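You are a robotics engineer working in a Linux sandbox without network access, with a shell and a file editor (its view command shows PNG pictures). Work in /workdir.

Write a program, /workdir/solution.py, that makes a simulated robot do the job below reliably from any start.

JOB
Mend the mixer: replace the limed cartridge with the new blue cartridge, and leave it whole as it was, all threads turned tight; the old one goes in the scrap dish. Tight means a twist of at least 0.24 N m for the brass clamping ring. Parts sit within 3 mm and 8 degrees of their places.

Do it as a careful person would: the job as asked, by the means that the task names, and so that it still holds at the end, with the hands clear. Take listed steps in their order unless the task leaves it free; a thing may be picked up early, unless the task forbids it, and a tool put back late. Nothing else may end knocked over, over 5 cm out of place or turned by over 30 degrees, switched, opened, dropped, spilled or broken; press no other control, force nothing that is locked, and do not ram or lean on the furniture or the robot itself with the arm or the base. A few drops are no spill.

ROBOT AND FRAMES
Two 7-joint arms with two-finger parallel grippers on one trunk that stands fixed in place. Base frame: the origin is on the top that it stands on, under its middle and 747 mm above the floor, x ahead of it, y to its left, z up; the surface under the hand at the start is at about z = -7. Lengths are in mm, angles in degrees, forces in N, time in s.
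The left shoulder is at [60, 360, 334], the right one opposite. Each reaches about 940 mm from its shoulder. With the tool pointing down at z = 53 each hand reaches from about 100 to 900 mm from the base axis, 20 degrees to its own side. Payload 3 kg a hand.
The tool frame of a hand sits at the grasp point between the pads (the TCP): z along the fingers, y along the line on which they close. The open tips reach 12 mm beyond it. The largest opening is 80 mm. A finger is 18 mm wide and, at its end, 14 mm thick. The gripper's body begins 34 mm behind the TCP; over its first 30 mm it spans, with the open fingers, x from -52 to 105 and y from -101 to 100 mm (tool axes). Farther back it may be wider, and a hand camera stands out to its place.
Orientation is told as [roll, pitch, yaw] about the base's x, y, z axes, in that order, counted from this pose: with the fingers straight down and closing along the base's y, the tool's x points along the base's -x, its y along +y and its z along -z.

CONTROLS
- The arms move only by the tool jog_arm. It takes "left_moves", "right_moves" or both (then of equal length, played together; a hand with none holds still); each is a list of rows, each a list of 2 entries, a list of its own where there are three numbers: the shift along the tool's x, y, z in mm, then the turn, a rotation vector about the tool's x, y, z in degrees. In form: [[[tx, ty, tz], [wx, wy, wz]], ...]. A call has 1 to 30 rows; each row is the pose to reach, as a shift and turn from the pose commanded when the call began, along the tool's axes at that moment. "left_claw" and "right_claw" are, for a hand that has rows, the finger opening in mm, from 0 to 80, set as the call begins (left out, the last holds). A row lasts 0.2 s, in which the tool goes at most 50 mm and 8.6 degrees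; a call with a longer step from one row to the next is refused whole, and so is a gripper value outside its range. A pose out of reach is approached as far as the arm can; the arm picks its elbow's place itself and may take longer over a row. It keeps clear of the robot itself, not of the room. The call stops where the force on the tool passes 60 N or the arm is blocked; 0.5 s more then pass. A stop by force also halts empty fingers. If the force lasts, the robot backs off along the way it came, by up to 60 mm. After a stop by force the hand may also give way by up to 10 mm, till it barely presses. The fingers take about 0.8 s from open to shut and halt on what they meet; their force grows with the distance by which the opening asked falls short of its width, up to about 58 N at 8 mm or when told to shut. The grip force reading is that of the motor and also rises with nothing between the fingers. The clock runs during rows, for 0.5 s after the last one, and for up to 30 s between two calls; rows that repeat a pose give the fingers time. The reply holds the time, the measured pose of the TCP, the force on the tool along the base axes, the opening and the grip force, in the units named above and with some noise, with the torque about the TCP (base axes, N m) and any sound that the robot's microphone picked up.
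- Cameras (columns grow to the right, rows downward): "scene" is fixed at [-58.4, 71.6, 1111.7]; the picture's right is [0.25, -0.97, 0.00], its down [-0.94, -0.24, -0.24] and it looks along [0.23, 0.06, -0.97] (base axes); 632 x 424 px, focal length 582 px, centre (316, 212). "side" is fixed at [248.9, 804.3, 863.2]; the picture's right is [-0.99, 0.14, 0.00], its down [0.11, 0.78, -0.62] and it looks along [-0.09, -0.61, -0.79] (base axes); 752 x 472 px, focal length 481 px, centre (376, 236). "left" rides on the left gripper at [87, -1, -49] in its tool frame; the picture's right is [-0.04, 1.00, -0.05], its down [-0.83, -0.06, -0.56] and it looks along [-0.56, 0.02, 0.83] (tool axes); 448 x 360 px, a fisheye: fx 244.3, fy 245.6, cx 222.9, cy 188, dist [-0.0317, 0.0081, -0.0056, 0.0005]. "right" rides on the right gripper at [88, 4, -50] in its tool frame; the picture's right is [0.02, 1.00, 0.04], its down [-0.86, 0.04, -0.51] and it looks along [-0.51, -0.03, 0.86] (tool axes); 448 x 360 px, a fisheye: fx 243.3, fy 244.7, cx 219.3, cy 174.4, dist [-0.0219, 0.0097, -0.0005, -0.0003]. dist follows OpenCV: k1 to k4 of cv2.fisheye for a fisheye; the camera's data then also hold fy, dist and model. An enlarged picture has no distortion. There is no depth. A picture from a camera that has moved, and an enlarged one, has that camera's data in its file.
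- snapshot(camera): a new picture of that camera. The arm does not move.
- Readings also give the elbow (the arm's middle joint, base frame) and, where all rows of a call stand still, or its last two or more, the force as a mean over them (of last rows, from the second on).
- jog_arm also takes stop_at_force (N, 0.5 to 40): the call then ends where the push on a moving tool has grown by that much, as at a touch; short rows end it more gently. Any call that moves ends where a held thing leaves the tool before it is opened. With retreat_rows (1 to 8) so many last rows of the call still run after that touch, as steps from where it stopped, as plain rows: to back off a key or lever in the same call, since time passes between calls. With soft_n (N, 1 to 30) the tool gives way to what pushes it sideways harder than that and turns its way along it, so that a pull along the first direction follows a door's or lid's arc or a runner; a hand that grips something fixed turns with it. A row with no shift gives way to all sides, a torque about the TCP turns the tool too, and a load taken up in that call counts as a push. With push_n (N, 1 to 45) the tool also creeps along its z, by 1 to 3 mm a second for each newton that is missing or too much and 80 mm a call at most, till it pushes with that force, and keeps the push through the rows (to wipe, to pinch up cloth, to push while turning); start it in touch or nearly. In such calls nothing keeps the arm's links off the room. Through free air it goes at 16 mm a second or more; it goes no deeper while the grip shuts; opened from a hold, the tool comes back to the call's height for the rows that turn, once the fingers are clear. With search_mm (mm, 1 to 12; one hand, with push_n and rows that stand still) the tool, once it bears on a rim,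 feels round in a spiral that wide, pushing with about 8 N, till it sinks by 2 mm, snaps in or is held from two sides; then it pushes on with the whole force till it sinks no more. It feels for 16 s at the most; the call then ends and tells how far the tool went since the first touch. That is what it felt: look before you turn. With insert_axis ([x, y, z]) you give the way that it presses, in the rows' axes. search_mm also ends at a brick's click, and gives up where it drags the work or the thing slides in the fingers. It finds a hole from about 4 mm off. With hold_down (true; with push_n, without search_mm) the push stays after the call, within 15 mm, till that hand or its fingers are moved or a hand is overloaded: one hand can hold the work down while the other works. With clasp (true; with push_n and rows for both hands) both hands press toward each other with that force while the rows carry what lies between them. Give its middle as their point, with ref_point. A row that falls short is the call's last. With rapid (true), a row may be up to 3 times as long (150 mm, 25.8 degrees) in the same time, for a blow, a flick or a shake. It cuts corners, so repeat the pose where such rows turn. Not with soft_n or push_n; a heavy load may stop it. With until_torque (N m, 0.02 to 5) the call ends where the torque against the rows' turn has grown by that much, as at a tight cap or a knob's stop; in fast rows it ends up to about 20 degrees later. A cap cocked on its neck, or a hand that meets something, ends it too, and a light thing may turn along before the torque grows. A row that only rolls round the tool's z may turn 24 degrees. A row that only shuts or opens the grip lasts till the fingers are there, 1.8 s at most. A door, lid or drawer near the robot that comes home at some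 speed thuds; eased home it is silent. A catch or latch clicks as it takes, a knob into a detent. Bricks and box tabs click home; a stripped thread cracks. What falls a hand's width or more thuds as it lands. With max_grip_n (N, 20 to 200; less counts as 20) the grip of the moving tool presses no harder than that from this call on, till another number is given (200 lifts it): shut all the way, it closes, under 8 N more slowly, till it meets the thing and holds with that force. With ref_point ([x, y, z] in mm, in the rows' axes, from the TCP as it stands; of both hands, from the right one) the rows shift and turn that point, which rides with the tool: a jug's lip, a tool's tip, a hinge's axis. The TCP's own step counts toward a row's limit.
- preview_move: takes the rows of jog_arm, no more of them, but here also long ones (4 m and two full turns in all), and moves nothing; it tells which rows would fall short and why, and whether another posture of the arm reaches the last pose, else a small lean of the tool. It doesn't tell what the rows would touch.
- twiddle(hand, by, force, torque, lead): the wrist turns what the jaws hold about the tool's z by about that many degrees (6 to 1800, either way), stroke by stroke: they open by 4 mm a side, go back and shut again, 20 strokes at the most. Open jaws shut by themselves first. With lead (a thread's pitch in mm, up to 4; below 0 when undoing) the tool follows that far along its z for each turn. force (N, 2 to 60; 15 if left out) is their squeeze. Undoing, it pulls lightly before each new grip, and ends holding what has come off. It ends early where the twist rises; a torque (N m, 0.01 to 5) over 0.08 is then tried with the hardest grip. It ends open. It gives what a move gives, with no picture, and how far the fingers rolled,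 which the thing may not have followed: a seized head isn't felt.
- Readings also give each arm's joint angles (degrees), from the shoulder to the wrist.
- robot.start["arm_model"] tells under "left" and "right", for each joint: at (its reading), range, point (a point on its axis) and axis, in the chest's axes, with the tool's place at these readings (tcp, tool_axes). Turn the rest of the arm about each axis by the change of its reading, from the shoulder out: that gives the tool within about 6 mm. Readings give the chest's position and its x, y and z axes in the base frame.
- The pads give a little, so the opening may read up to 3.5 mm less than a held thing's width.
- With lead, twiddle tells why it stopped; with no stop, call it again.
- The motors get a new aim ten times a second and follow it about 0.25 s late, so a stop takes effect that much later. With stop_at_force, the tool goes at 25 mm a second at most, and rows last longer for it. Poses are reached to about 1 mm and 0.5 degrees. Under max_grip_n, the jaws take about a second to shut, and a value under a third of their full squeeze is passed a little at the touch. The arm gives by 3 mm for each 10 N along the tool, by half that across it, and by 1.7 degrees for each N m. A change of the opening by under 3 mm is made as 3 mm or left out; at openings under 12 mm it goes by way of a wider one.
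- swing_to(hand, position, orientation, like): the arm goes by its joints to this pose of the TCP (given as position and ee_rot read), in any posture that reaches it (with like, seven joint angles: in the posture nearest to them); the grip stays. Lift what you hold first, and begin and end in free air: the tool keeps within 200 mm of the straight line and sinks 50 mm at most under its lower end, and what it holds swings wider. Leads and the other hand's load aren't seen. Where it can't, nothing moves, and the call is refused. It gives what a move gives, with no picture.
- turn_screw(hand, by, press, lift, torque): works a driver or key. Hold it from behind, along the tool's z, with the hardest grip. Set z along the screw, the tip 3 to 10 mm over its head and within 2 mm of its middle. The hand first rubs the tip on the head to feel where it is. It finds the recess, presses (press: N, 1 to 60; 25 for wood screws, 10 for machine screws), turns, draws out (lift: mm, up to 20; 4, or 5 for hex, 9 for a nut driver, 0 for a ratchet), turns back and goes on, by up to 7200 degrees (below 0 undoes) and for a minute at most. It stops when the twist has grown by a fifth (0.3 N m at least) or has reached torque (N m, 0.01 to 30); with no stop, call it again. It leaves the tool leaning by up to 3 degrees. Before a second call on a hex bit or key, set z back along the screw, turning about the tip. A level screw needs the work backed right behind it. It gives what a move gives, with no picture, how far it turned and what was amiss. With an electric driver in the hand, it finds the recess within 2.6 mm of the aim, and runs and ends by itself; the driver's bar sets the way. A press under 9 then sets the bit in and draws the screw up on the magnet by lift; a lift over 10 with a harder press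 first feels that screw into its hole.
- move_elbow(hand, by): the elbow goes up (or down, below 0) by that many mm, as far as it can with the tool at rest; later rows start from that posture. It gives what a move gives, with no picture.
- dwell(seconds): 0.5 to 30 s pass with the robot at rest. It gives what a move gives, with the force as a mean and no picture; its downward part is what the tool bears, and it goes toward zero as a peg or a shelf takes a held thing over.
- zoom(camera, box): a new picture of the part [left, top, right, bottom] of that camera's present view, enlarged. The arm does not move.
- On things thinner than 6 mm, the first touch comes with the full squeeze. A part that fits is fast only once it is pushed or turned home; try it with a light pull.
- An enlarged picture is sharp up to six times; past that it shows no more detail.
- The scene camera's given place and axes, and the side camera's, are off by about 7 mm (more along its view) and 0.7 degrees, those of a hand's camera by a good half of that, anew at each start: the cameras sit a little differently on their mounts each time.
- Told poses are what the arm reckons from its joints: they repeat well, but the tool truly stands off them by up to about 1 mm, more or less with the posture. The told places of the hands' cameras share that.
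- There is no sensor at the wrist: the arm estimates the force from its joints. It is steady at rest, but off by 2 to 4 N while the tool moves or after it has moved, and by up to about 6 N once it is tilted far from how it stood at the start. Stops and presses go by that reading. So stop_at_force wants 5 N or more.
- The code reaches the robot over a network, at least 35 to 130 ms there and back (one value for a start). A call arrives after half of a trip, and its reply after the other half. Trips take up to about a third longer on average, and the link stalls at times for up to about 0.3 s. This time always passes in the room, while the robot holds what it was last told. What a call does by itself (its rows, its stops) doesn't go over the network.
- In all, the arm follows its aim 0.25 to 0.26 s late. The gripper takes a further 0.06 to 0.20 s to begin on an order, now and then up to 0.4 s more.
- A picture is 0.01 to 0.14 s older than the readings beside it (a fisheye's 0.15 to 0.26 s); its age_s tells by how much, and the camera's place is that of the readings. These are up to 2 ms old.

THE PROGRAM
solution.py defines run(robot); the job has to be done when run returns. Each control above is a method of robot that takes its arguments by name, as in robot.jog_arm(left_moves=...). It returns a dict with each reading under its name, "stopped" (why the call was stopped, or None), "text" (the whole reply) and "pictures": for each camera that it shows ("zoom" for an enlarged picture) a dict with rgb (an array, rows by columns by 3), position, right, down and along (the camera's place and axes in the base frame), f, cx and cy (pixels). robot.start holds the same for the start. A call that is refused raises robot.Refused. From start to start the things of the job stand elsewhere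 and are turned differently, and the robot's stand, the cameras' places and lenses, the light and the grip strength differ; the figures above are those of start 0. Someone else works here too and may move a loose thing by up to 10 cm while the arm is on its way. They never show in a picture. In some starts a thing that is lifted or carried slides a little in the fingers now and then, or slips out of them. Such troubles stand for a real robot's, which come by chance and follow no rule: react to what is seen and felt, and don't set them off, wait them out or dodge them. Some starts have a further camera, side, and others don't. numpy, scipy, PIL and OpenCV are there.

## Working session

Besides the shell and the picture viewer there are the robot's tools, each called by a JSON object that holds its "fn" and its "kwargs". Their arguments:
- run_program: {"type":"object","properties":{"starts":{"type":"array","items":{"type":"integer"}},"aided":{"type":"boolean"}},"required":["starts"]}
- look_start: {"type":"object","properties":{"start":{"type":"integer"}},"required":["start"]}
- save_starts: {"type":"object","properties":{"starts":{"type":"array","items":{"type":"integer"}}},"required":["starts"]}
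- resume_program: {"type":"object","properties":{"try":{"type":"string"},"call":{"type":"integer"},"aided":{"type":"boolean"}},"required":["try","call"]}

Start 0 reads:
time_s: 0.0
left_position: [468.7, 387.0, 386.8]
left_ee_rot: [0.0, -0.1, 0.1]
left_force: [0.0, 0.0, 0.0]
left_wrist_torque: [0.0, 0.0, 0.0]
left_grip_width: 80.0
left_grip_force: 0.0
left_joint angles: [-4.6, -26.5, 0.7, 137.4, 0.4, 69.0, -4.1]
left_elbow: [-7.0, 354.0, 654.1]
right_position: [483.7, -38.7, 345.2]
right_ee_rot: [0.0, 0.0, 0.0]
right_force: [0.0, 0.0, 0.0]
right_wrist_torque: [0.0, 0.0, 0.0]
right_grip_width: 80.0
right_grip_force: 0.2
right_joint angles: [31.1, -3.3, 6.0, 120.5, 0.4, 62.8, 36.9]
right_elbow: [110.1, -320.1, 654.0]
chest position: [0.0, -0.0, 334.0]
chest axes: [[1.0, -0.0002, 0.0], [0.0002, 1.0, 0.0], [0.0, 0.0, 1.0]]
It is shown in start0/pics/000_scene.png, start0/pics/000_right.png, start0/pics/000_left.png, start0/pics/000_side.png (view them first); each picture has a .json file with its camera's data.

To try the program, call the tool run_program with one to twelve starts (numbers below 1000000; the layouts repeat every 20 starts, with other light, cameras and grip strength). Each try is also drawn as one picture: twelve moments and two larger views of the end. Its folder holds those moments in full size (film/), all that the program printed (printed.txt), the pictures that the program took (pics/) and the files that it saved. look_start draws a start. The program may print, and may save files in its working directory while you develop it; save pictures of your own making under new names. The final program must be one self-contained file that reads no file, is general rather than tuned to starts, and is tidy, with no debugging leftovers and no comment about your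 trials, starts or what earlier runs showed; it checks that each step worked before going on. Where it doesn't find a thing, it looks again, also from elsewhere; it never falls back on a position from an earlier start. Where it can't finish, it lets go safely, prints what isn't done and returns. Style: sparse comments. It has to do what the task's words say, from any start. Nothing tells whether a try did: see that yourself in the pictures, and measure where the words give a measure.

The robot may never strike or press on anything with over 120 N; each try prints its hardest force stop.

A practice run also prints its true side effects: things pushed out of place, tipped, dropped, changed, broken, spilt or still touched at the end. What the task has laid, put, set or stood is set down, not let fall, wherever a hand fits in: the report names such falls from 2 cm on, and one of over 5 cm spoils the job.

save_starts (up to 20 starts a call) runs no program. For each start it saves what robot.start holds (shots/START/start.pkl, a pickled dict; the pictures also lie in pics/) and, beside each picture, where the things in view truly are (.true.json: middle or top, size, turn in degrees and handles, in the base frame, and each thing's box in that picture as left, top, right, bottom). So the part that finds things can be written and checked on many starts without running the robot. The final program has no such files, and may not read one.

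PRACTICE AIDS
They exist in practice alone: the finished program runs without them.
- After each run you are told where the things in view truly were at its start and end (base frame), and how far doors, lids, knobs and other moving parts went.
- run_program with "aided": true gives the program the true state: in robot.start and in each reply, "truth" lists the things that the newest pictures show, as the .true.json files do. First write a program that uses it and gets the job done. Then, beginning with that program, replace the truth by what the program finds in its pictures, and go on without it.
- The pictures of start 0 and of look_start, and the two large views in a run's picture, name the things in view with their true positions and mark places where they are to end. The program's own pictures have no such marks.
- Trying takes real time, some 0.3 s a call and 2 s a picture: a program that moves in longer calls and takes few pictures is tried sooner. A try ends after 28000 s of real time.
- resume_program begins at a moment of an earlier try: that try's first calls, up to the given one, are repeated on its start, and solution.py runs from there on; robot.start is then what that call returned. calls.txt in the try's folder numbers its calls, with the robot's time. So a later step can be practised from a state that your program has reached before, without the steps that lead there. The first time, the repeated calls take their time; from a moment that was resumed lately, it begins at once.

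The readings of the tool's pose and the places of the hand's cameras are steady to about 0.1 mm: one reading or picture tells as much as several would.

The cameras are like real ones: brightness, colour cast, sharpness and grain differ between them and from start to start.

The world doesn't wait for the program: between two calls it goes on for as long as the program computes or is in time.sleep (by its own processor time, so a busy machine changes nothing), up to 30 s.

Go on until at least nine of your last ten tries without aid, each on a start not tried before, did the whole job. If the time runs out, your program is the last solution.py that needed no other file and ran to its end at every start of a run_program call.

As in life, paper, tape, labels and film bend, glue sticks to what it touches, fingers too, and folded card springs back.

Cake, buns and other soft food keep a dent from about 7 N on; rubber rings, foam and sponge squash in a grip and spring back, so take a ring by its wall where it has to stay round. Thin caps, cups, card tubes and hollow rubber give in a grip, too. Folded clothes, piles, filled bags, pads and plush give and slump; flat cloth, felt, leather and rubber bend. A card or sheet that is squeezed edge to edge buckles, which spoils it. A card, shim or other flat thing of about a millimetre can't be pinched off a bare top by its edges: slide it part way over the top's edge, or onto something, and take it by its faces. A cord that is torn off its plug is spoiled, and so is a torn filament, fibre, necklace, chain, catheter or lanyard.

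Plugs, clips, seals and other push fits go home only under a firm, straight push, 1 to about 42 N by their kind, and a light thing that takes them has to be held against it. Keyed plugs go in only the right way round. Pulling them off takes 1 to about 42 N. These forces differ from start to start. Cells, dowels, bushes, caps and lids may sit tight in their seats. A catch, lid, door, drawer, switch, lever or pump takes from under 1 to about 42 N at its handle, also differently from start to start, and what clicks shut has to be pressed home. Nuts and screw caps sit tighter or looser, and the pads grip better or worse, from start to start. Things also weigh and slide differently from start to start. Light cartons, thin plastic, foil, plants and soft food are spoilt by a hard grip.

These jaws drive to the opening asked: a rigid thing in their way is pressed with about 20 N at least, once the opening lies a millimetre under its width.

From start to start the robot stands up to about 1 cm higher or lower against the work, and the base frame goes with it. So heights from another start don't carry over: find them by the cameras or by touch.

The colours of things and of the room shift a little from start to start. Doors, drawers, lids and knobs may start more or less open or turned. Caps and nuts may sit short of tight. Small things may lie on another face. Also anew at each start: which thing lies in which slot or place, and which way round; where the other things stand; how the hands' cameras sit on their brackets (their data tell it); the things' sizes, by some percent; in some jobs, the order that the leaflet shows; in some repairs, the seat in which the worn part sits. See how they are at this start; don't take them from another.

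```bash
cd /workdir; ls -laR . | head -50; cat start0/pics/*.json; nproc; free -g; python3 -c "import cv2, scipy, numpy; print(cv2.__version__, scipy.__version__, numpy.__version__)"
```

```text
.:
total 16
drwxr-xr-x  4 agent agent 4096 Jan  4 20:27 .
drwxr-xr-x 22 root  root  4096 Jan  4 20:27 ..
drwxr-xr-x  2 agent agent 4096 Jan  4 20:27 pics
drwxr-xr-x  3 agent agent 4096 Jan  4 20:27 start0

./pics:
total 8
drwxr-xr-x 2 agent agent 4096 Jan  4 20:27 .
drwxr-xr-x 4 agent agent 4096 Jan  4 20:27 ..

./start0:
total 12
drwxr-xr-x 3 agent agent 4096 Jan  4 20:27 .
drwxr-xr-x 4 agent agent 4096 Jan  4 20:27 ..
drwxr-xr-x 2 agent agent 4096 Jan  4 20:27 pics

./start0/pics:
total 1232
drwxr-xr-x 2 agent agent   4096 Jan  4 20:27 .
drwxr-xr-x 3 agent agent   4096 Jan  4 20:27 ..
-rw-r--r-- 1 agent agent    272 Jan  1  1970 000_left.json
-rw-r--r-- 1 agent agent 217928 Jan  1  1970 000_left.png
-rw-r--r-- 1 agent agent    273 Jan  1  1970 000_right.json
-rw-r--r-- 1 agent agent 195955 Jan  1  1970 000_right.png
-rw-r--r-- 1 agent agent    194 Jan  1  1970 000_scene.json
-rw-r--r-- 1 agent agent 322115 Jan  1  1970 000_scene.png
-rw-r--r-- 1 agent agent    195 Jan  1  1970 000_side.json
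-rw-r--r-- 1 agent agent 493775 Jan  1  1970 000_side.png
{"position": [381.0, 386.2, 435.9], "right": [0.0356, 0.9983, 0.0478], "down": [0.8243, -0.0564, 0.5634], "along": [0.5651, 0.0193, -0.8248], "f": 244.3, "cx": 222.9, "cy": 188.0, "fy": 245.6, "dist": [-0.0317, 0.0081, -0.0056, 0.0005], "model": "fisheye", "age_s": 0.167}{"position": [394.0, -33.9, 395.4], "right": [-0.0165, 0.9988, -0.045], "down": [0.8615, 0.0371, 0.5064], "along": [0.5075, -0.0304, -0.8612], "f": 243.3, "cx": 219.3, "cy": 174.4, "fy": 244.7, "dist": [-0.0219, 0.0097, -0.0005, -0.0003], "model": "fisheye", "age_s": 0.19}{"position": [-58.4, 71.6, 1111.7], "right": [0.2473, -0.9689, 0.0], "down": [-0.9416, -0.2403, -0.236], "along": [0.2287, 0.0583, -0.9718], "f": 582.5, "cx": 316.0, "cy": 212.0, "age_s": 0.015}{"position": [248.9, 804.3, 863.2], "right": [-0.9904, 0.1379, 0.0], "down": [0.1085, 0.7796, -0.6168], "along": [-0.0851, -0.6109, -0.7871], "f": 480.7, "cx": 376.0, "cy": 236.0, "age_s": 0.026}2
               total        used        free      shared  buff/cache   available
Mem:               3           0           3           0           0           3
Swap:              0           0           0
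4.12.0 1.16.1 2.3.5
```

View /workdir/start0/pics/000_scene.png

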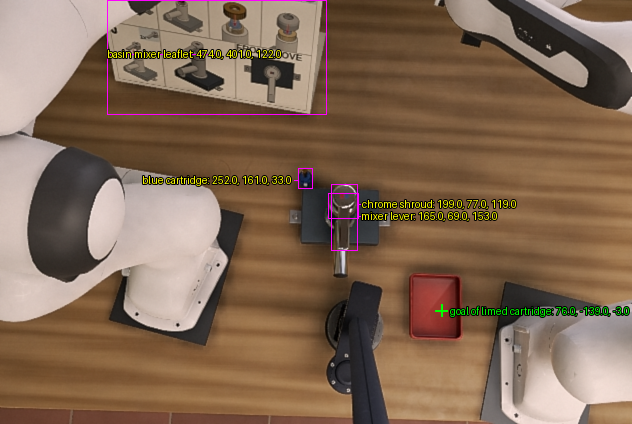

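View /workdir/start0/pics/000_right.png

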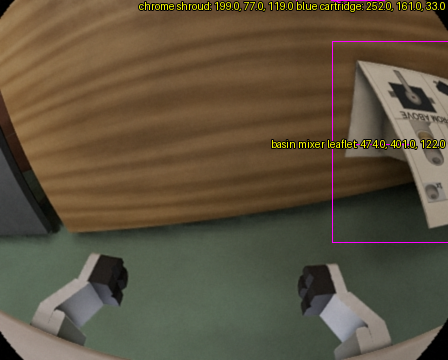

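View /workdir/start0/pics/000_left.png

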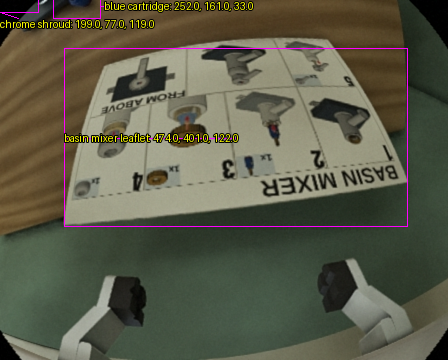

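View /workdir/start0/pics/000_side.png

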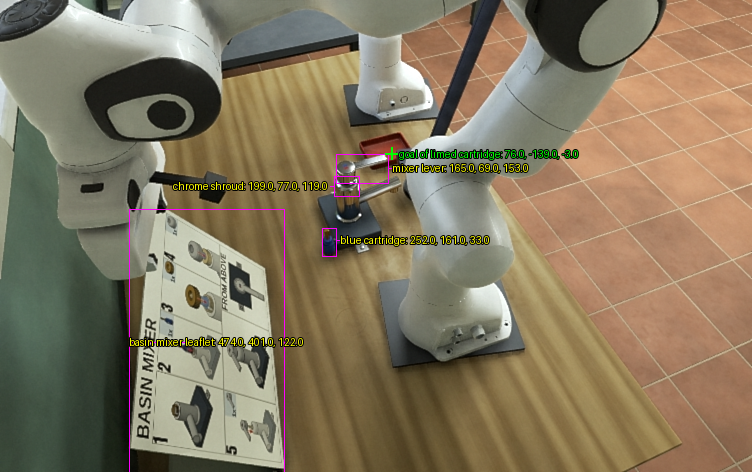

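{"fn": "save_starts", "kwargs": {"starts": [0,1,2,3,4,5,6,7,8,9,10,11,12,13,14,15,16,17,18,19]}}

```text
shots/0: start.pkl, pics/000_scene.true.json, pics/000_right.true.json, pics/000_left.true.json, pics/000_side.true.json
shots/1: start.pkl, pics/000_scene.true.json, pics/000_right.true.json, pics/000_left.true.json, pics/000_side.true.json
shots/2: start.pkl, pics/000_scene.true.json, pics/000_right.true.json, pics/000_left.true.json, pics/000_side.true.json
shots/3: start.pkl, pics/000_scene.true.json, pics/000_right.true.json, pics/000_left.true.json, pics/000_side.true.json
shots/4: start.pkl, pics/000_scene.true.json, pics/000_right.true.json, pics/000_left.true.json, pics/000_side.true.json
shots/5: start.pkl, pics/000_scene.true.json, pics/000_right.true.json, pics/000_left.true.json, pics/000_side.true.json
shots/6: start.pkl, pics/000_scene.true.json, pics/000_right.true.json, pics/000_left.true.json, pics/000_side.true.json
shots/7: start.pkl, pics/000_scene.true.json, pics/000_right.true.json, pics/000_left.true.json, pics/000_side.true.json
shots/8: start.pkl, pics/000_scene.true.json, pics/000_right.true.json, pics/000_left.true.json, pics/000_side.true.json
shots/9: start.pkl, pics/000_scene.true.json, pics/000_right.true.json, pics/000_left.true.json, pics/000_side.true.json
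shots/10: start.pkl, pics/000_scene.true.json, pics/000_right.true.json, pics/000_left.true.json, pics/000_side.true.json
shots/11: start.pkl, pics/000_scene.true.json, pics/000_right.true.json, pics/000_left.true.json, pics/000_side.true.json
shots/12: start.pkl, pics/000_scene.true.json, pics/000_right.true.json, pics/000_left.true.json, pics/000_side.true.json
shots/13: start.pkl, pics/000_scene.true.json, pics/000_right.true.json, pics/000_left.true.json, pics/000_side.true.json
shots/14: start.pkl, pics/000_scene.true.json, pics/000_right.true.json, pics/000_left.true.json, pics/000_side.true.json
shots/15: start.pkl, pics/000_scene.true.json, pics/000_right.true.json, pics/000_left.true.json, pics/000_side.true.json
shots/16: start.pkl, pics/000_scene.true.json, pics/000_right.true.json, pics/000_left.true.json, pics/000_side.true.json
shots/17: start.pkl, pics/000_scene.true.json, pics/000_right.true.json, pics/000_left.true.json, pics/000_side.true.json
shots/18: start.pkl, pics/000_scene.true.json, pics/000_right.true.json, pics/000_left.true.json, pics/000_side.true.json
shots/19: start.pkl, pics/000_scene.true.json, pics/000_right.true.json, pics/000_left.true.json, pics/000_side.true.json
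```

```bash
cd /workdir; ls -R shots | head -40; cat shots/0/pics/*scene*.true.json
```

```text
shots:
0
1
10
11
12
13
14
15
16
17
18
19
2
3
4
5
6
7
8
9

shots/0:
pics
start.pkl

shots/0/pics:
000_left.json
000_left.png
000_left.true.json
000_right.json
000_right.png
000_right.true.json
000_scene.json
000_scene.png
000_scene.true.json
000_side.json
000_side.png
000_side.true.json

{"time_s": 0.0, "things": [{"name": "blue cartridge", "centre": [252.0, 161.0, 33.0], "size": [27.0, 31.0, 80.0], "yaw": -74.0, "tilt": 0, "foot_top_z": [-7.0, 72.0], "box": [298, 168, 312, 188]}, {"name": "chrome shroud", "centre": [199.0, 77.0, 119.0], "size": [53.0, 53.0, 25.0], "yaw": -77.0, "tilt": 0, "foot_top_z": [106.0, 131.0], "box": [328, 193, 358, 218]}, {"name": "mixer lever", "centre": [165.0, 69.0, 153.0], "size": [42.0, 113.0, 28.0], "yaw": -77.0, "tilt": 0, "foot_top_z": [139.0, 167.0], "box": [331, 184, 357, 250]}, {"name": "scrap dish", "top": [76.0, -139.0, -3.0], "size": [109.0, 83.0], "yaw": 12.0}, {"name": "basin mixer leaflet", "centre": [474.0, 401.0, 122.0], "size": [410.0, 188.0, 259.0], "yaw": -86.0, "tilt": 0, "foot_top_z": [-7.0, 252.0], "box": [107, 0, 326, 114]}]}
```

```bash
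cd /workdir; cat > show.py <<'E'
import json,pickle,glob,numpy as np
for s in range(20):
    d=pickle.load(open(f'shots/{s}/start.pkl','rb'))
    th={}
    for f in glob.glob(f'shots/{s}/pics/*.true.json'):
        for t in json.load(open(f))['things']: th[t['name']]=t
    print('==',s,list(d['pictures']),d['left_position'],d['right_position'], d['pictures']['scene']['position'],d['pictures']['scene']['f'],d['pictures']['scene']['rgb'].shape)
    for n,t in sorted(th.items()):
        print('   ',{k:v for k,v in t.items() if k!='box'})
d=pickle.load(open(f'shots/0/start.pkl','rb'))
for k,v in d.items():
    if k!='pictures': print(k,v)
print({k:v for k,v in d['pictures']['left'].items() if k!='rgb'})
E
python3 show.py
```

```text
== 0 ['scene', 'right', 'left', 'side'] [468.7, 387.0, 386.8] [483.7, -38.7, 345.2] [ -58.4   71.6 1111.7] 582.5 (424, 632, 3)
    {'name': 'basin mixer leaflet', 'centre': [474.0, 401.0, 122.0], 'size': [410.0, 188.0, 259.0], 'yaw': -86.0, 'tilt': 0, 'foot_top_z': [-7.0, 252.0]}
    {'name': 'blue cartridge', 'centre': [252.0, 161.0, 33.0], 'size': [27.0, 31.0, 80.0], 'yaw': -74.0, 'tilt': 0, 'foot_top_z': [-7.0, 72.0]}
    {'name': 'chrome shroud', 'centre': [199.0, 77.0, 119.0], 'size': [53.0, 53.0, 25.0], 'yaw': -77.0, 'tilt': 0, 'foot_top_z': [106.0, 131.0]}
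    {'name': 'mixer lever', 'centre': [165.0, 69.0, 153.0], 'size': [42.0, 113.0, 28.0], 'yaw': -77.0, 'tilt': 0, 'foot_top_z': [139.0, 167.0]}
    {'name': 'scrap dish', 'top': [76.0, -139.0, -3.0], 'size': [109.0, 83.0], 'yaw': 12.0}
== 1 ['scene', 'right', 'left', 'side'] [449.4, 444.9, 350.7] [620.0, -33.7, 378.6] [ -47.2 -119.3 1072.4] 344.5 (424, 632, 3)
    {'name': 'basin mixer leaflet', 'centre': [580.0, 387.0, 126.0], 'size': [416.0, 191.0, 263.0], 'yaw': -78.0, 'tilt': 0, 'foot_top_z': [-5.0, 258.0]}
    {'name': 'blue cartridge', 'centre': [325.0, 117.0, 29.0], 'size': [24.0, 27.0, 70.0], 'yaw': -107.0, 'tilt': 0, 'foot_top_z': [-5.0, 64.0]}
    {'name': 'chrome shroud', 'centre': [260.0, 152.0, 105.0], 'size': [46.0, 46.0, 22.0], 'yaw': -80.0, 'tilt': 0, 'foot_top_z': [94.0, 116.0]}
    {'name': 'mixer lever', 'centre': [230.0, 147.0, 135.0], 'size': [37.0, 98.0, 24.0], 'yaw': -80.0, 'tilt': 0, 'foot_top_z': [123.0, 147.0]}
    {'name': 'scrap dish', 'top': [151.0, -195.0, -2.0], 'size': [115.0, 83.0], 'yaw': -88.0}
== 2 ['scene', 'right', 'left', 'side'] [345.2, 496.0, 355.4] [552.0, 93.9, 355.1] [ 164.2  -50.9 1065.4] 482.7 (424, 632, 3)
    {'name': 'basin mixer leaflet', 'centre': [512.0, 592.0, 114.0], 'size': [392.0, 180.0, 247.0], 'yaw': -67.0, 'tilt': 0, 'foot_top_z': [-10.0, 238.0]}
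    {'name': 'blue cartridge', 'centre': [105.0, 138.0, 28.0], 'size': [26.0, 30.0, 77.0], 'yaw': -75.0, 'tilt': 0, 'foot_top_z': [-10.0, 67.0]}
    {'name': 'chrome shroud', 'centre': [265.0, 206.0, 111.0], 'size': [51.0, 51.0, 24.0], 'yaw': -82.0, 'tilt': 0, 'foot_top_z': [99.0, 123.0]}
    {'name': 'mixer lever', 'centre': [232.0, 201.0, 145.0], 'size': [40.0, 108.0, 27.0], 'yaw': -82.0, 'tilt': 0, 'foot_top_z': [131.0, 158.0]}
    {'name': 'scrap dish', 'top': [211.0, -18.0, -6.0], 'size': [108.0, 83.0], 'yaw': -132.0}
== 3 ['scene', 'right', 'left', 'side'] [448.4, 275.7, 400.1] [555.8, -118.8, 384.9] [ 179.8 -168.8 1081.5] 514.3 (424, 632, 3)
    {'name': 'basin mixer leaflet', 'centre': [605.0, 281.0, 127.0], 'size': [409.0, 188.0, 259.0], 'yaw': -113.0, 'tilt': 0, 'foot_top_z': [-2.0, 256.0]}
    {'name': 'blue cartridge', 'centre': [342.0, 18.0, 32.0], 'size': [23.0, 26.0, 69.0], 'yaw': -160.0, 'tilt': 0, 'foot_top_z': [-2.0, 66.0]}
    {'name': 'chrome shroud', 'centre': [302.0, 124.0, 106.0], 'size': [45.0, 45.0, 22.0], 'yaw': -93.0, 'tilt': 0, 'foot_top_z': [95.0, 117.0]}
    {'name': 'mixer lever', 'centre': [272.0, 126.0, 136.0], 'size': [36.0, 97.0, 24.0], 'yaw': -93.0, 'tilt': 0, 'foot_top_z': [124.0, 148.0]}
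    {'name': 'scrap dish', 'top': [208.0, -175.0, 2.0], 'size': [112.0, 86.0], 'yaw': -99.0}
== 4 ['scene', 'right', 'left', 'side'] [448.3, 455.2, 330.8] [480.5, 68.4, 365.6] [ 166.9  275.8 1213.3] 534.1 (424, 632, 3)
    {'name': 'basin mixer leaflet', 'centre': [621.0, 606.0, 128.0], 'size': [418.0, 192.0, 264.0], 'yaw': -103.0, 'tilt': 0, 'foot_top_z': [-4.0, 260.0]}
    {'name': 'blue cartridge', 'centre': [244.0, 48.0, 34.0], 'size': [25.0, 29.0, 75.0], 'yaw': 164.0, 'tilt': 0, 'foot_top_z': [-4.0, 72.0]}
    {'name': 'chrome shroud', 'centre': [304.0, 216.0, 115.0], 'size': [50.0, 50.0, 24.0], 'yaw': -87.0, 'tilt': 0, 'foot_top_z': [103.0, 127.0]}
    {'name': 'mixer lever', 'centre': [271.0, 214.0, 148.0], 'size': [40.0, 106.0, 26.0], 'yaw': -87.0, 'tilt': 0, 'foot_top_z': [135.0, 161.0]}
    {'name': 'red scrap dish', 'centre': [257.0, -73.0, 7.0], 'size': [121.0, 96.0, 21.0], 'yaw': -105.0, 'tilt': 0, 'foot_top_z': [-4.0, 17.0]}
    {'name': 'scrap dish', 'top': [257.0, -73.0, 0.0], 'size': [108.0, 83.0], 'yaw': -105.0}
== 5 ['scene', 'right', 'left', 'side'] [497.0, 217.1, 396.0] [649.9, -128.7, 353.4] [  92.5  266.4 1204.4] 525.9 (424, 632, 3)
    {'name': 'basin mixer leaflet', 'centre': [476.0, 522.0, 131.0], 'size': [414.0, 190.0, 261.0], 'yaw': -86.0, 'tilt': 0, 'foot_top_z': [0.0, 261.0]}
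    {'name': 'blue cartridge', 'centre': [207.0, -163.0, 37.0], 'size': [25.0, 28.0, 73.0], 'yaw': 34.0, 'tilt': 0, 'foot_top_z': [0.0, 73.0]}
    {'name': 'chrome shroud', 'centre': [259.0, 57.0, 116.0], 'size': [48.0, 48.0, 23.0], 'yaw': -77.0, 'tilt': 0, 'foot_top_z': [104.0, 127.0]}
    {'name': 'mixer lever', 'centre': [228.0, 50.0, 148.0], 'size': [39.0, 103.0, 26.0], 'yaw': -77.0, 'tilt': 0, 'foot_top_z': [135.0, 160.0]}
    {'name': 'red scrap dish', 'centre': [406.0, 95.0, 11.0], 'size': [130.0, 99.0, 22.0], 'yaw': -162.0, 'tilt': 0, 'foot_top_z': [0.0, 22.0]}
    {'name': 'scrap dish', 'top': [406.0, 95.0, 4.0], 'size': [116.0, 85.0], 'yaw': -162.0}
== 6 ['scene', 'right', 'left', 'side'] [505.9, 441.5, 318.0] [541.7, -60.0, 370.4] [ -70.7   37.8 1087.2] 505.4 (424, 632, 3)
    {'name': 'basin mixer leaflet', 'centre': [660.0, 383.0, 121.0], 'size': [410.0, 188.0, 259.0], 'yaw': -98.0, 'tilt': 0, 'foot_top_z': [-8.0, 251.0]}
    {'name': 'blue cartridge', 'centre': [162.0, 38.0, 26.0], 'size': [23.0, 26.0, 69.0], 'yaw': 75.0, 'tilt': 0, 'foot_top_z': [-8.0, 61.0]}
    {'name': 'chrome shroud', 'centre': [305.0, 139.0, 101.0], 'size': [45.0, 45.0, 22.0], 'yaw': -95.0, 'tilt': 0, 'foot_top_z': [90.0, 111.0]}
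    {'name': 'mixer lever', 'centre': [274.0, 141.0, 131.0], 'size': [36.0, 97.0, 24.0], 'yaw': -95.0, 'tilt': 0, 'foot_top_z': [119.0, 143.0]}
    {'name': 'scrap dish', 'top': [238.0, -96.0, -4.0], 'size': [110.0, 84.0], 'yaw': -120.0}
== 7 ['scene', 'right', 'left', 'side'] [388.6, 548.5, 405.2] [551.9, 94.0, 330.0] [-263.5  164.7 1422.6] 582.5 (424, 632, 3)
    {'name': 'basin mixer leaflet', 'centre': [440.0, 552.0, 123.0], 'size': [420.0, 193.0, 265.0], 'yaw': -91.0, 'tilt': 0, 'foot_top_z': [-10.0, 256.0]}
    {'name': 'blue cartridge', 'centre': [142.0, 140.0, 26.0], 'size': [24.0, 28.0, 72.0], 'yaw': -151.0, 'tilt': 0, 'foot_top_z': [-10.0, 62.0]}
    {'name': 'chrome shroud', 'centre': [222.0, 204.0, 104.0], 'size': [48.0, 48.0, 23.0], 'yaw': -76.0, 'tilt': 0, 'foot_top_z': [93.0, 116.0]}
    {'name': 'mixer lever', 'centre': [191.0, 196.0, 136.0], 'size': [38.0, 102.0, 25.0], 'yaw': -76.0, 'tilt': 0, 'foot_top_z': [123.0, 148.0]}
    {'name': 'scrap dish', 'top': [171.0, -70.0, -6.0], 'size': [108.0, 85.0], 'yaw': -42.0}
== 8 ['scene', 'right', 'left', 'side'] [574.4, 393.1, 423.0] [590.5, -82.4, 327.6] [ 297.3  443.1 1433.5] 582.5 (424, 632, 3)
    {'name': 'basin mixer leaflet', 'centre': [632.0, 339.0, 121.0], 'size': [405.0, 186.0, 256.0], 'yaw': -104.0, 'tilt': 0, 'foot_top_z': [-7.0, 249.0]}
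    {'name': 'blue cartridge', 'centre': [389.0, -23.0, 33.0], 'size': [27.0, 31.0, 80.0], 'yaw': 83.0, 'tilt': 0, 'foot_top_z': [-7.0, 73.0]}
    {'name': 'chrome shroud', 'centre': [323.0, 91.0, 119.0], 'size': [53.0, 53.0, 25.0], 'yaw': -95.0, 'tilt': 0, 'foot_top_z': [107.0, 132.0]}
    {'name': 'mixer lever', 'centre': [288.0, 94.0, 154.0], 'size': [42.0, 113.0, 28.0], 'yaw': -95.0, 'tilt': 0, 'foot_top_z': [140.0, 168.0]}
    {'name': 'scrap dish', 'top': [215.0, -73.0, -3.0], 'size': [112.0, 85.0], 'yaw': -43.0}
== 9 ['scene', 'right', 'left', 'side'] [481.9, 56.6, 385.0] [523.7, -386.5, 331.4] [ 171.7  -91.7 1139.5] 458.6 (424, 632, 3)
    {'name': 'basin mixer leaflet', 'centre': [626.0, 85.0, 140.0], 'size': [452.0, 207.0, 285.0], 'yaw': -87.0, 'tilt': 0, 'foot_top_z': [-3.0, 283.0]}
    {'name': 'blue cartridge', 'centre': [333.0, 15.0, 34.0], 'size': [25.0, 28.0, 73.0], 'yaw': 160.0, 'tilt': 0, 'foot_top_z': [-3.0, 70.0]}
    {'name': 'chrome shroud', 'centre': [279.0, -79.0, 112.0], 'size': [48.0, 48.0, 23.0], 'yaw': -102.0, 'tilt': 0, 'foot_top_z': [101.0, 124.0]}
    {'name': 'mixer lever', 'centre': [248.0, -73.0, 144.0], 'size': [38.0, 103.0, 26.0], 'yaw': -102.0, 'tilt': 0, 'foot_top_z': [132.0, 157.0]}
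    {'name': 'scrap dish', 'top': [76.0, -157.0, 1.0], 'size': [112.0, 81.0], 'yaw': -166.0}
== 10 ['scene', 'right', 'left', 'side'] [561.2, 143.1, 399.3] [450.9, -322.8, 332.2] [-100.7  -89.7 1091.9] 414.6 (424, 632, 3)
    {'name': 'basin mixer leaflet', 'centre': [461.0, 413.0, 139.0], 'size': [454.0, 208.0, 287.0], 'yaw': -82.0, 'tilt': 0, 'foot_top_z': [-5.0, 282.0]}
    {'name': 'blue cartridge', 'centre': [248.0, 99.0, 30.0], 'size': [23.0, 27.0, 69.0], 'yaw': 16.0, 'tilt': 0, 'foot_top_z': [-5.0, 65.0]}
    {'name': 'chrome shroud', 'centre': [303.0, -49.0, 105.0], 'size': [46.0, 46.0, 22.0], 'yaw': -75.0, 'tilt': 0, 'foot_top_z': [94.0, 116.0]}
    {'name': 'mixer lever', 'centre': [274.0, -57.0, 135.0], 'size': [37.0, 98.0, 24.0], 'yaw': -75.0, 'tilt': 0, 'foot_top_z': [123.0, 148.0]}
    {'name': 'red scrap dish', 'centre': [216.0, -171.0, 6.0], 'size': [121.0, 97.0, 21.0], 'yaw': -74.0, 'tilt': 0, 'foot_top_z': [-5.0, 16.0]}
    {'name': 'scrap dish', 'top': [216.0, -171.0, -1.0], 'size': [108.0, 83.0], 'yaw': -74.0}
== 11 ['scene', 'right', 'left', 'side'] [553.0, 331.1, 360.0] [596.3, -168.4, 314.3] [ -34.2  101.6 1084.3] 582.5 (424, 632, 3)
    {'name': 'basin mixer leaflet', 'centre': [572.0, 296.0, 138.0], 'size': [448.0, 206.0, 283.0], 'yaw': -103.0, 'tilt': 0, 'foot_top_z': [-4.0, 279.0]}
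    {'name': 'blue cartridge', 'centre': [162.0, -100.0, 33.0], 'size': [25.0, 28.0, 74.0], 'yaw': -84.0, 'tilt': 0, 'foot_top_z': [-4.0, 70.0]}
    {'name': 'chrome shroud', 'centre': [288.0, 96.0, 113.0], 'size': [49.0, 49.0, 23.0], 'yaw': -89.0, 'tilt': 0, 'foot_top_z': [101.0, 124.0]}
    {'name': 'mixer lever', 'centre': [255.0, 95.0, 145.0], 'size': [39.0, 104.0, 26.0], 'yaw': -89.0, 'tilt': 0, 'foot_top_z': [132.0, 158.0]}
    {'name': 'red scrap dish', 'centre': [319.0, -75.0, 7.0], 'size': [124.0, 94.0, 21.0], 'yaw': -92.0, 'tilt': 0, 'foot_top_z': [-4.0, 17.0]}
    {'name': 'scrap dish', 'top': [319.0, -75.0, 0.0], 'size': [110.0, 81.0], 'yaw': -92.0}
== 12 ['scene', 'right', 'left', 'side'] [637.1, 213.3, 413.5] [490.7, -211.9, 349.7] [  19.1 -221.  1043.6] 329.2 (424, 632, 3)
    {'name': 'basin mixer leaflet', 'centre': [594.0, 316.0, 132.0], 'size': [448.0, 205.0, 283.0], 'yaw': -79.0, 'tilt': 0, 'foot_top_z': [-10.0, 273.0]}
    {'name': 'blue cartridge', 'centre': [313.0, -82.0, 25.0], 'size': [24.0, 27.0, 70.0], 'yaw': -164.0, 'tilt': 0, 'foot_top_z': [-10.0, 60.0]}
    {'name': 'chrome shroud', 'centre': [284.0, 53.0, 101.0], 'size': [46.0, 46.0, 22.0], 'yaw': -76.0, 'tilt': 0, 'foot_top_z': [90.0, 112.0]}
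    {'name': 'mixer lever', 'centre': [253.0, 46.0, 132.0], 'size': [37.0, 99.0, 25.0], 'yaw': -76.0, 'tilt': 0, 'foot_top_z': [119.0, 144.0]}
    {'name': 'scrap dish', 'top': [131.0, -165.0, -6.0], 'size': [110.0, 80.0], 'yaw': -118.0}
== 13 ['scene', 'right', 'left', 'side'] [434.7, 448.7, 336.0] [576.9, 20.6, 354.6] [  60.9   50.3 1019.5] 492.8 (424, 632, 3)
    {'name': 'basin mixer leaflet', 'centre': [615.0, 369.0, 138.0], 'size': [442.0, 203.0, 279.0], 'yaw': -88.0, 'tilt': 0, 'foot_top_z': [-2.0, 278.0]}
    {'name': 'blue cartridge', 'centre': [358.0, 74.0, 37.0], 'size': [26.0, 30.0, 78.0], 'yaw': 122.0, 'tilt': 0, 'foot_top_z': [-2.0, 76.0]}
    {'name': 'chrome shroud', 'centre': [293.0, 169.0, 121.0], 'size': [51.0, 51.0, 25.0], 'yaw': -102.0, 'tilt': 0, 'foot_top_z': [109.0, 133.0]}
    {'name': 'mixer lever', 'centre': [260.0, 177.0, 155.0], 'size': [41.0, 110.0, 27.0], 'yaw': -102.0, 'tilt': 0, 'foot_top_z': [141.0, 169.0]}
    {'name': 'scrap dish', 'top': [241.0, -4.0, 2.0], 'size': [112.0, 82.0], 'yaw': -136.0}
== 14 ['scene', 'right', 'left', 'side'] [388.0, 536.9, 397.1] [545.1, -9.9, 311.3] [ -65.   131.9 1074.4] 582.5 (424, 632, 3)
    {'name': 'basin mixer leaflet', 'centre': [484.0, 434.0, 134.0], 'size': [439.0, 202.0, 278.0], 'yaw': -82.0, 'tilt': 0, 'foot_top_z': [-5.0, 273.0]}
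    {'name': 'blue cartridge', 'centre': [246.0, 14.0, 31.0], 'size': [25.0, 28.0, 73.0], 'yaw': 141.0, 'tilt': 0, 'foot_top_z': [-5.0, 67.0]}
    {'name': 'chrome shroud', 'centre': [249.0, 159.0, 110.0], 'size': [48.0, 48.0, 23.0], 'yaw': -78.0, 'tilt': 0, 'foot_top_z': [98.0, 121.0]}
    {'name': 'mixer lever', 'centre': [218.0, 152.0, 141.0], 'size': [38.0, 102.0, 25.0], 'yaw': -78.0, 'tilt': 0, 'foot_top_z': [128.0, 154.0]}
    {'name': 'scrap dish', 'top': [141.0, -28.0, -1.0], 'size': [114.0, 84.0], 'yaw': -2.0}
== 15 ['scene', 'right', 'left', 'side'] [436.7, 383.3, 341.6] [629.2, 6.3, 315.4] [ -69.5 -261.7 1423.4] 532.9 (424, 632, 3)
    {'name': 'basin mixer leaflet', 'centre': [570.0, 455.0, 134.0], 'size': [433.0, 199.0, 274.0], 'yaw': -80.0, 'tilt': 0, 'foot_top_z': [-3.0, 271.0]}
    {'name': 'blue cartridge', 'centre': [244.0, 222.0, 34.0], 'size': [25.0, 28.0, 74.0], 'yaw': -56.0, 'tilt': 0, 'foot_top_z': [-3.0, 71.0]}
    {'name': 'chrome shroud', 'centre': [302.0, 143.0, 113.0], 'size': [49.0, 49.0, 23.0], 'yaw': -85.0, 'tilt': 0, 'foot_top_z': [102.0, 125.0]}
    {'name': 'mixer lever', 'centre': [270.0, 140.0, 146.0], 'size': [39.0, 104.0, 26.0], 'yaw': -85.0, 'tilt': 0, 'foot_top_z': [133.0, 159.0]}
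    {'name': 'scrap dish', 'top': [128.0, -185.0, 1.0], 'size': [112.0, 81.0], 'yaw': -125.0}
== 16 ['scene', 'right', 'left', 'side'] [506.7, 129.0, 335.8] [602.4, -340.2, 418.7] [  76.5 -201.6 1181.5] 497.9 (424, 632, 3)
    {'name': 'basin mixer leaflet', 'centre': [550.0, 327.0, 122.0], 'size': [397.0, 182.0, 251.0], 'yaw': -62.0, 'tilt': 0, 'foot_top_z': [-3.0, 247.0]}
    {'name': 'blue cartridge', 'centre': [216.0, -183.0, 35.0], 'size': [26.0, 30.0, 77.0], 'yaw': -141.0, 'tilt': 0, 'foot_top_z': [-3.0, 73.0]}
    {'name': 'chrome shroud', 'centre': [294.0, 3.0, 118.0], 'size': [51.0, 51.0, 24.0], 'yaw': -83.0, 'tilt': 0, 'foot_top_z': [106.0, 130.0]}
    {'name': 'mixer lever', 'centre': [260.0, -1.0, 151.0], 'size': [40.0, 108.0, 27.0], 'yaw': -83.0, 'tilt': 0, 'foot_top_z': [138.0, 165.0]}
    {'name': 'scrap dish', 'top': [114.0, -98.0, 1.0], 'size': [116.0, 82.0], 'yaw': -179.0}
== 17 ['scene', 'right', 'left', 'side'] [546.6, 190.8, 363.0] [512.0, -221.7, 389.2] [  -1.9   81.5 1070.7] 582.5 (424, 632, 3)
    {'name': 'basin mixer leaflet', 'centre': [508.0, 320.0, 140.0], 'size': [444.0, 204.0, 280.0], 'yaw': -85.0, 'tilt': 0, 'foot_top_z': [0.0, 280.0]}
    {'name': 'blue cartridge', 'centre': [391.0, -10.0, 35.0], 'size': [24.0, 27.0, 70.0], 'yaw': -31.0, 'tilt': 0, 'foot_top_z': [0.0, 70.0]}
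    {'name': 'chrome shroud', 'centre': [250.0, 28.0, 110.0], 'size': [46.0, 46.0, 22.0], 'yaw': -76.0, 'tilt': 0, 'foot_top_z': [99.0, 121.0]}
    {'name': 'mixer lever', 'centre': [220.0, 21.0, 141.0], 'size': [37.0, 99.0, 25.0], 'yaw': -76.0, 'tilt': 0, 'foot_top_z': [128.0, 153.0]}
    {'name': 'scrap dish', 'top': [226.0, -147.0, 3.0], 'size': [109.0, 82.0], 'yaw': -54.0}
== 18 ['scene', 'right', 'left', 'side'] [433.7, 365.8, 382.3] [511.2, -118.6, 371.4] [ -27.1  155.6 1057. ] 482.2 (424, 632, 3)
    {'name': 'basin mixer leaflet', 'centre': [460.0, 337.0, 137.0], 'size': [443.0, 203.0, 280.0], 'yaw': -77.0, 'tilt': 0, 'foot_top_z': [-3.0, 277.0]}
    {'name': 'blue cartridge', 'centre': [315.0, 83.0, 35.0], 'size': [26.0, 30.0, 77.0], 'yaw': 138.0, 'tilt': 0, 'foot_top_z': [-3.0, 74.0]}
    {'name': 'chrome shroud', 'centre': [234.0, 79.0, 119.0], 'size': [51.0, 51.0, 24.0], 'yaw': -80.0, 'tilt': 0, 'foot_top_z': [106.0, 131.0]}
    {'name': 'mixer lever', 'centre': [201.0, 73.0, 152.0], 'size': [41.0, 109.0, 27.0], 'yaw': -80.0, 'tilt': 0, 'foot_top_z': [139.0, 166.0]}
    {'name': 'scrap dish', 'top': [208.0, -132.0, 1.0], 'size': [111.0, 80.0], 'yaw': -32.0}
== 19 ['scene', 'right', 'left', 'side'] [570.7, 199.1, 360.4] [576.3, -202.3, 354.8] [ 429.   230.8 1165.3] 431.7 (424, 632, 3)
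    {'name': 'basin mixer leaflet', 'centre': [556.0, 479.0, 135.0], 'size': [450.0, 206.0, 284.0], 'yaw': -83.0, 'tilt': 0, 'foot_top_z': [-7.0, 277.0]}
    {'name': 'blue cartridge', 'centre': [153.0, 62.0, 32.0], 'size': [26.0, 30.0, 78.0], 'yaw': -121.0, 'tilt': 0, 'foot_top_z': [-7.0, 71.0]}
    {'name': 'chrome shroud', 'centre': [310.0, 47.0, 116.0], 'size': [52.0, 52.0, 25.0], 'yaw': -83.0, 'tilt': 0, 'foot_top_z': [104.0, 129.0]}
    {'name': 'mixer lever', 'centre': [275.0, 43.0, 151.0], 'size': [41.0, 110.0, 27.0], 'yaw': -83.0, 'tilt': 0, 'foot_top_z': [137.0, 164.0]}
    {'name': 'red scrap dish', 'centre': [412.0, -185.0, 4.0], 'size': [129.0, 96.0, 22.0], 'yaw': -77.0, 'tilt': 0, 'foot_top_z': [-7.0, 15.0]}
    {'name': 'scrap dish', 'top': [412.0, -185.0, -3.0], 'size': [115.0, 83.0], 'yaw': -77.0}
stopped None
text time_s: 0.0
left_position: [468.7, 387.0, 386.8]
left_ee_rot: [0.0, -0.1, 0.1]
left_force: [0.0, 0.0, 0.0]
left_wrist_torque: [0.0, 0.0, 0.0]
left_grip_width: 80.0
left_grip_force: 0.0
left_joint angles: [-4.6, -26.5, 0.7, 137.4, 0.4, 69.0, -4.1]
left_elbow: [-7.0, 354.0, 654.1]
right_position: [483.7, -38.7, 345.2]
right_ee_rot: [0.0, 0.0, 0.0]
right_force: [0.0, 0.0, 0.0]
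right_wrist_torque: [0.0, 0.0, 0.0]
right_grip_width: 80.0
right_grip_force: 0.2
right_joint angles: [31.1, -3.3, 6.0, 120.5, 0.4, 62.8, 36.9]
right_elbow: [110.1, -320.1, 654.0]
chest position: [0.0, -0.0, 334.0]
chest axes: [[1.0, -0.0002, 0.0], [0.0002, 1.0, 0.0], [0.0, 0.0, 1.0]]
time_s 0.0
left_position [468.7, 387.0, 386.8]
left_ee_rot [0.0, -0.1, 0.1]
left_force [0.0, 0.0, 0.0]
left_wrist_torque [0.0, 0.0, 0.0]
left_grip_width 80.0
left_grip_force 0.0
left_joint angles [-4.6, -26.5, 0.7, 137.4, 0.4, 69.0, -4.1]
left_elbow [-7.0, 354.0, 654.1]
right_position [483.7, -38.7, 345.2]
right_ee_rot [0.0, 0.0, 0.0]
right_force [0.0, 0.0, 0.0]
right_wrist_torque [0.0, 0.0, 0.0]
right_grip_width 80.0
right_grip_force 0.2
right_joint angles [31.1, -3.3, 6.0, 120.5, 0.4, 62.8, 36.9]
right_elbow [110.1, -320.1, 654.0]
chest position [0.0, -0.0, 334.0]
chest axes [[1.0, -0.0002, 0.0], [0.0002, 1.0, 0.0], [0.0, 0.0, 1.0]]
arm_model {'left': {'at': [-4.63, -26.47, 0.69, 137.37, 0.37, 69.01, -4.08], 'range': [[-164.0, 164.0], [-99.0, 99.0], [-164.0, 164.0], [6.0, 174.0], [-164.0, 164.0], [-33.0, 179.0], [-209.0, 119.0]], 'point': [[60.0, 360.0, 0.0], [60.0, 360.0, 0.0], [-80.4, 348.6, 282.9], [-6.7, 353.6, 319.7], [380.5, 381.0, 259.7], [380.5, 381.0, 259.7], [468.4, 387.3, 152.8]], 'axis': [[0.0, 0.0, -1.0], [-0.0807, 0.9967, 0.0], [0.4442, 0.036, -0.8952], [-0.0699, 0.9975, 0.0054], [-0.9317, -0.0672, 0.3569], [-0.0722, 0.9974, -0.0007], [-0.0015, 0.0006, 1.0]], 'slides': [False, False, False, False, False, False, False], 'tcp': [468.6, 387.3, 52.8], 'tool_axes': [[-1.0, -0.0011, -0.0015], [-0.0011, 1.0, -0.0006], [0.0015, -0.0006, -1.0]]}, 'right': {'at': [31.11, -3.29, 5.98, 120.45, 0.37, 62.82, 36.91], 'range': [[-164.0, 164.0], [-99.0, 99.0], [-164.0, 164.0], [6.0, 174.0], [-164.0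, 164.0], [-33.0, 179.0], [-209.0, 119.0]], 'point': [[60.0, -360.0, 0.0], [60.0, -360.0, 0.0], [44.5, -369.4, 315.5], [110.2, -319.7, 320.2], [413.1, -91.5, 218.2], [413.1, -91.5, 218.2], [483.5, -38.6, 111.2]], 'axis': [[0.0, 0.0, 1.0], [-0.5167, 0.8562, 0.0], [-0.0491, -0.0296, 0.9984], [-0.603, 0.7977, -0.006], [0.7113, 0.5342, -0.4569], [-0.6006, 0.7995, -0.0002], [0.0001, -0.0002, -1.0]], 'slides': [False, False, False, False, False, False, False], 'tcp': [483.5, -38.6, 11.2], 'tool_axes': [[-1.0, -0.0001, -0.0001], [-0.0001, 1.0, -0.0002], [0.0001, -0.0002, -1.0]]}}
{'position': array([381. , 386.2, 435.9]), 'right': array([0.0356, 0.9983, 0.0478]), 'down': array([ 0.8243, -0.0564,  0.5634]), 'along': array([ 0.5651,  0.0193, -0.8248]), 'f': 244.3, 'cx': 222.9, 'cy': 188.0, 'fy': 245.6, 'dist': array([-0.0317,  0.0081, -0.0056,  0.0005]), 'model': 'fisheye', 'age_s': 0.167}
```

```bash
cd /workdir; cat > mont.py <<'E'
import sys,cv2,numpy as np
def mont(files,out,cols=4,w=480):
    ims=[]
    for f in files:
        im=cv2.imread(f) if isinstance(f,str) else f
        h=int(im.shape[0]*w/im.shape[1]); ims.append(cv2.resize(im,(w,h),interpolation=cv2.INTER_AREA if w<im.shape[1] else cv2.INTER_CUBIC))
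    H=max(i.shape[0] for i in ims)
    rows=(len(ims)+cols-1)//cols
    M=np.zeros((rows*H,cols*w,3),np.uint8)
    for k,i in enumerate(ims):
        M[k//cols*H:k//cols*H+i.shape[0],k%cols*w:(k%cols+1)*w]=i
        if isinstance(files[k],str): cv2.putText(M,files[k][-32:],(k%cols*w+3,k//cols*H+14),0,0.45,(0,255,255),1)
    cv2.imwrite(out,M)
if __name__=='__main__':
    mont(sys.argv[4:],sys.argv[1],int(sys.argv[2]),int(sys.argv[3]))
E
python3 mont.py /tmp/m.png 4 500 $(for i in $(seq 0 19); do echo shots/$i/pics/000_scene.png; done)
```

```text
(no output)
```

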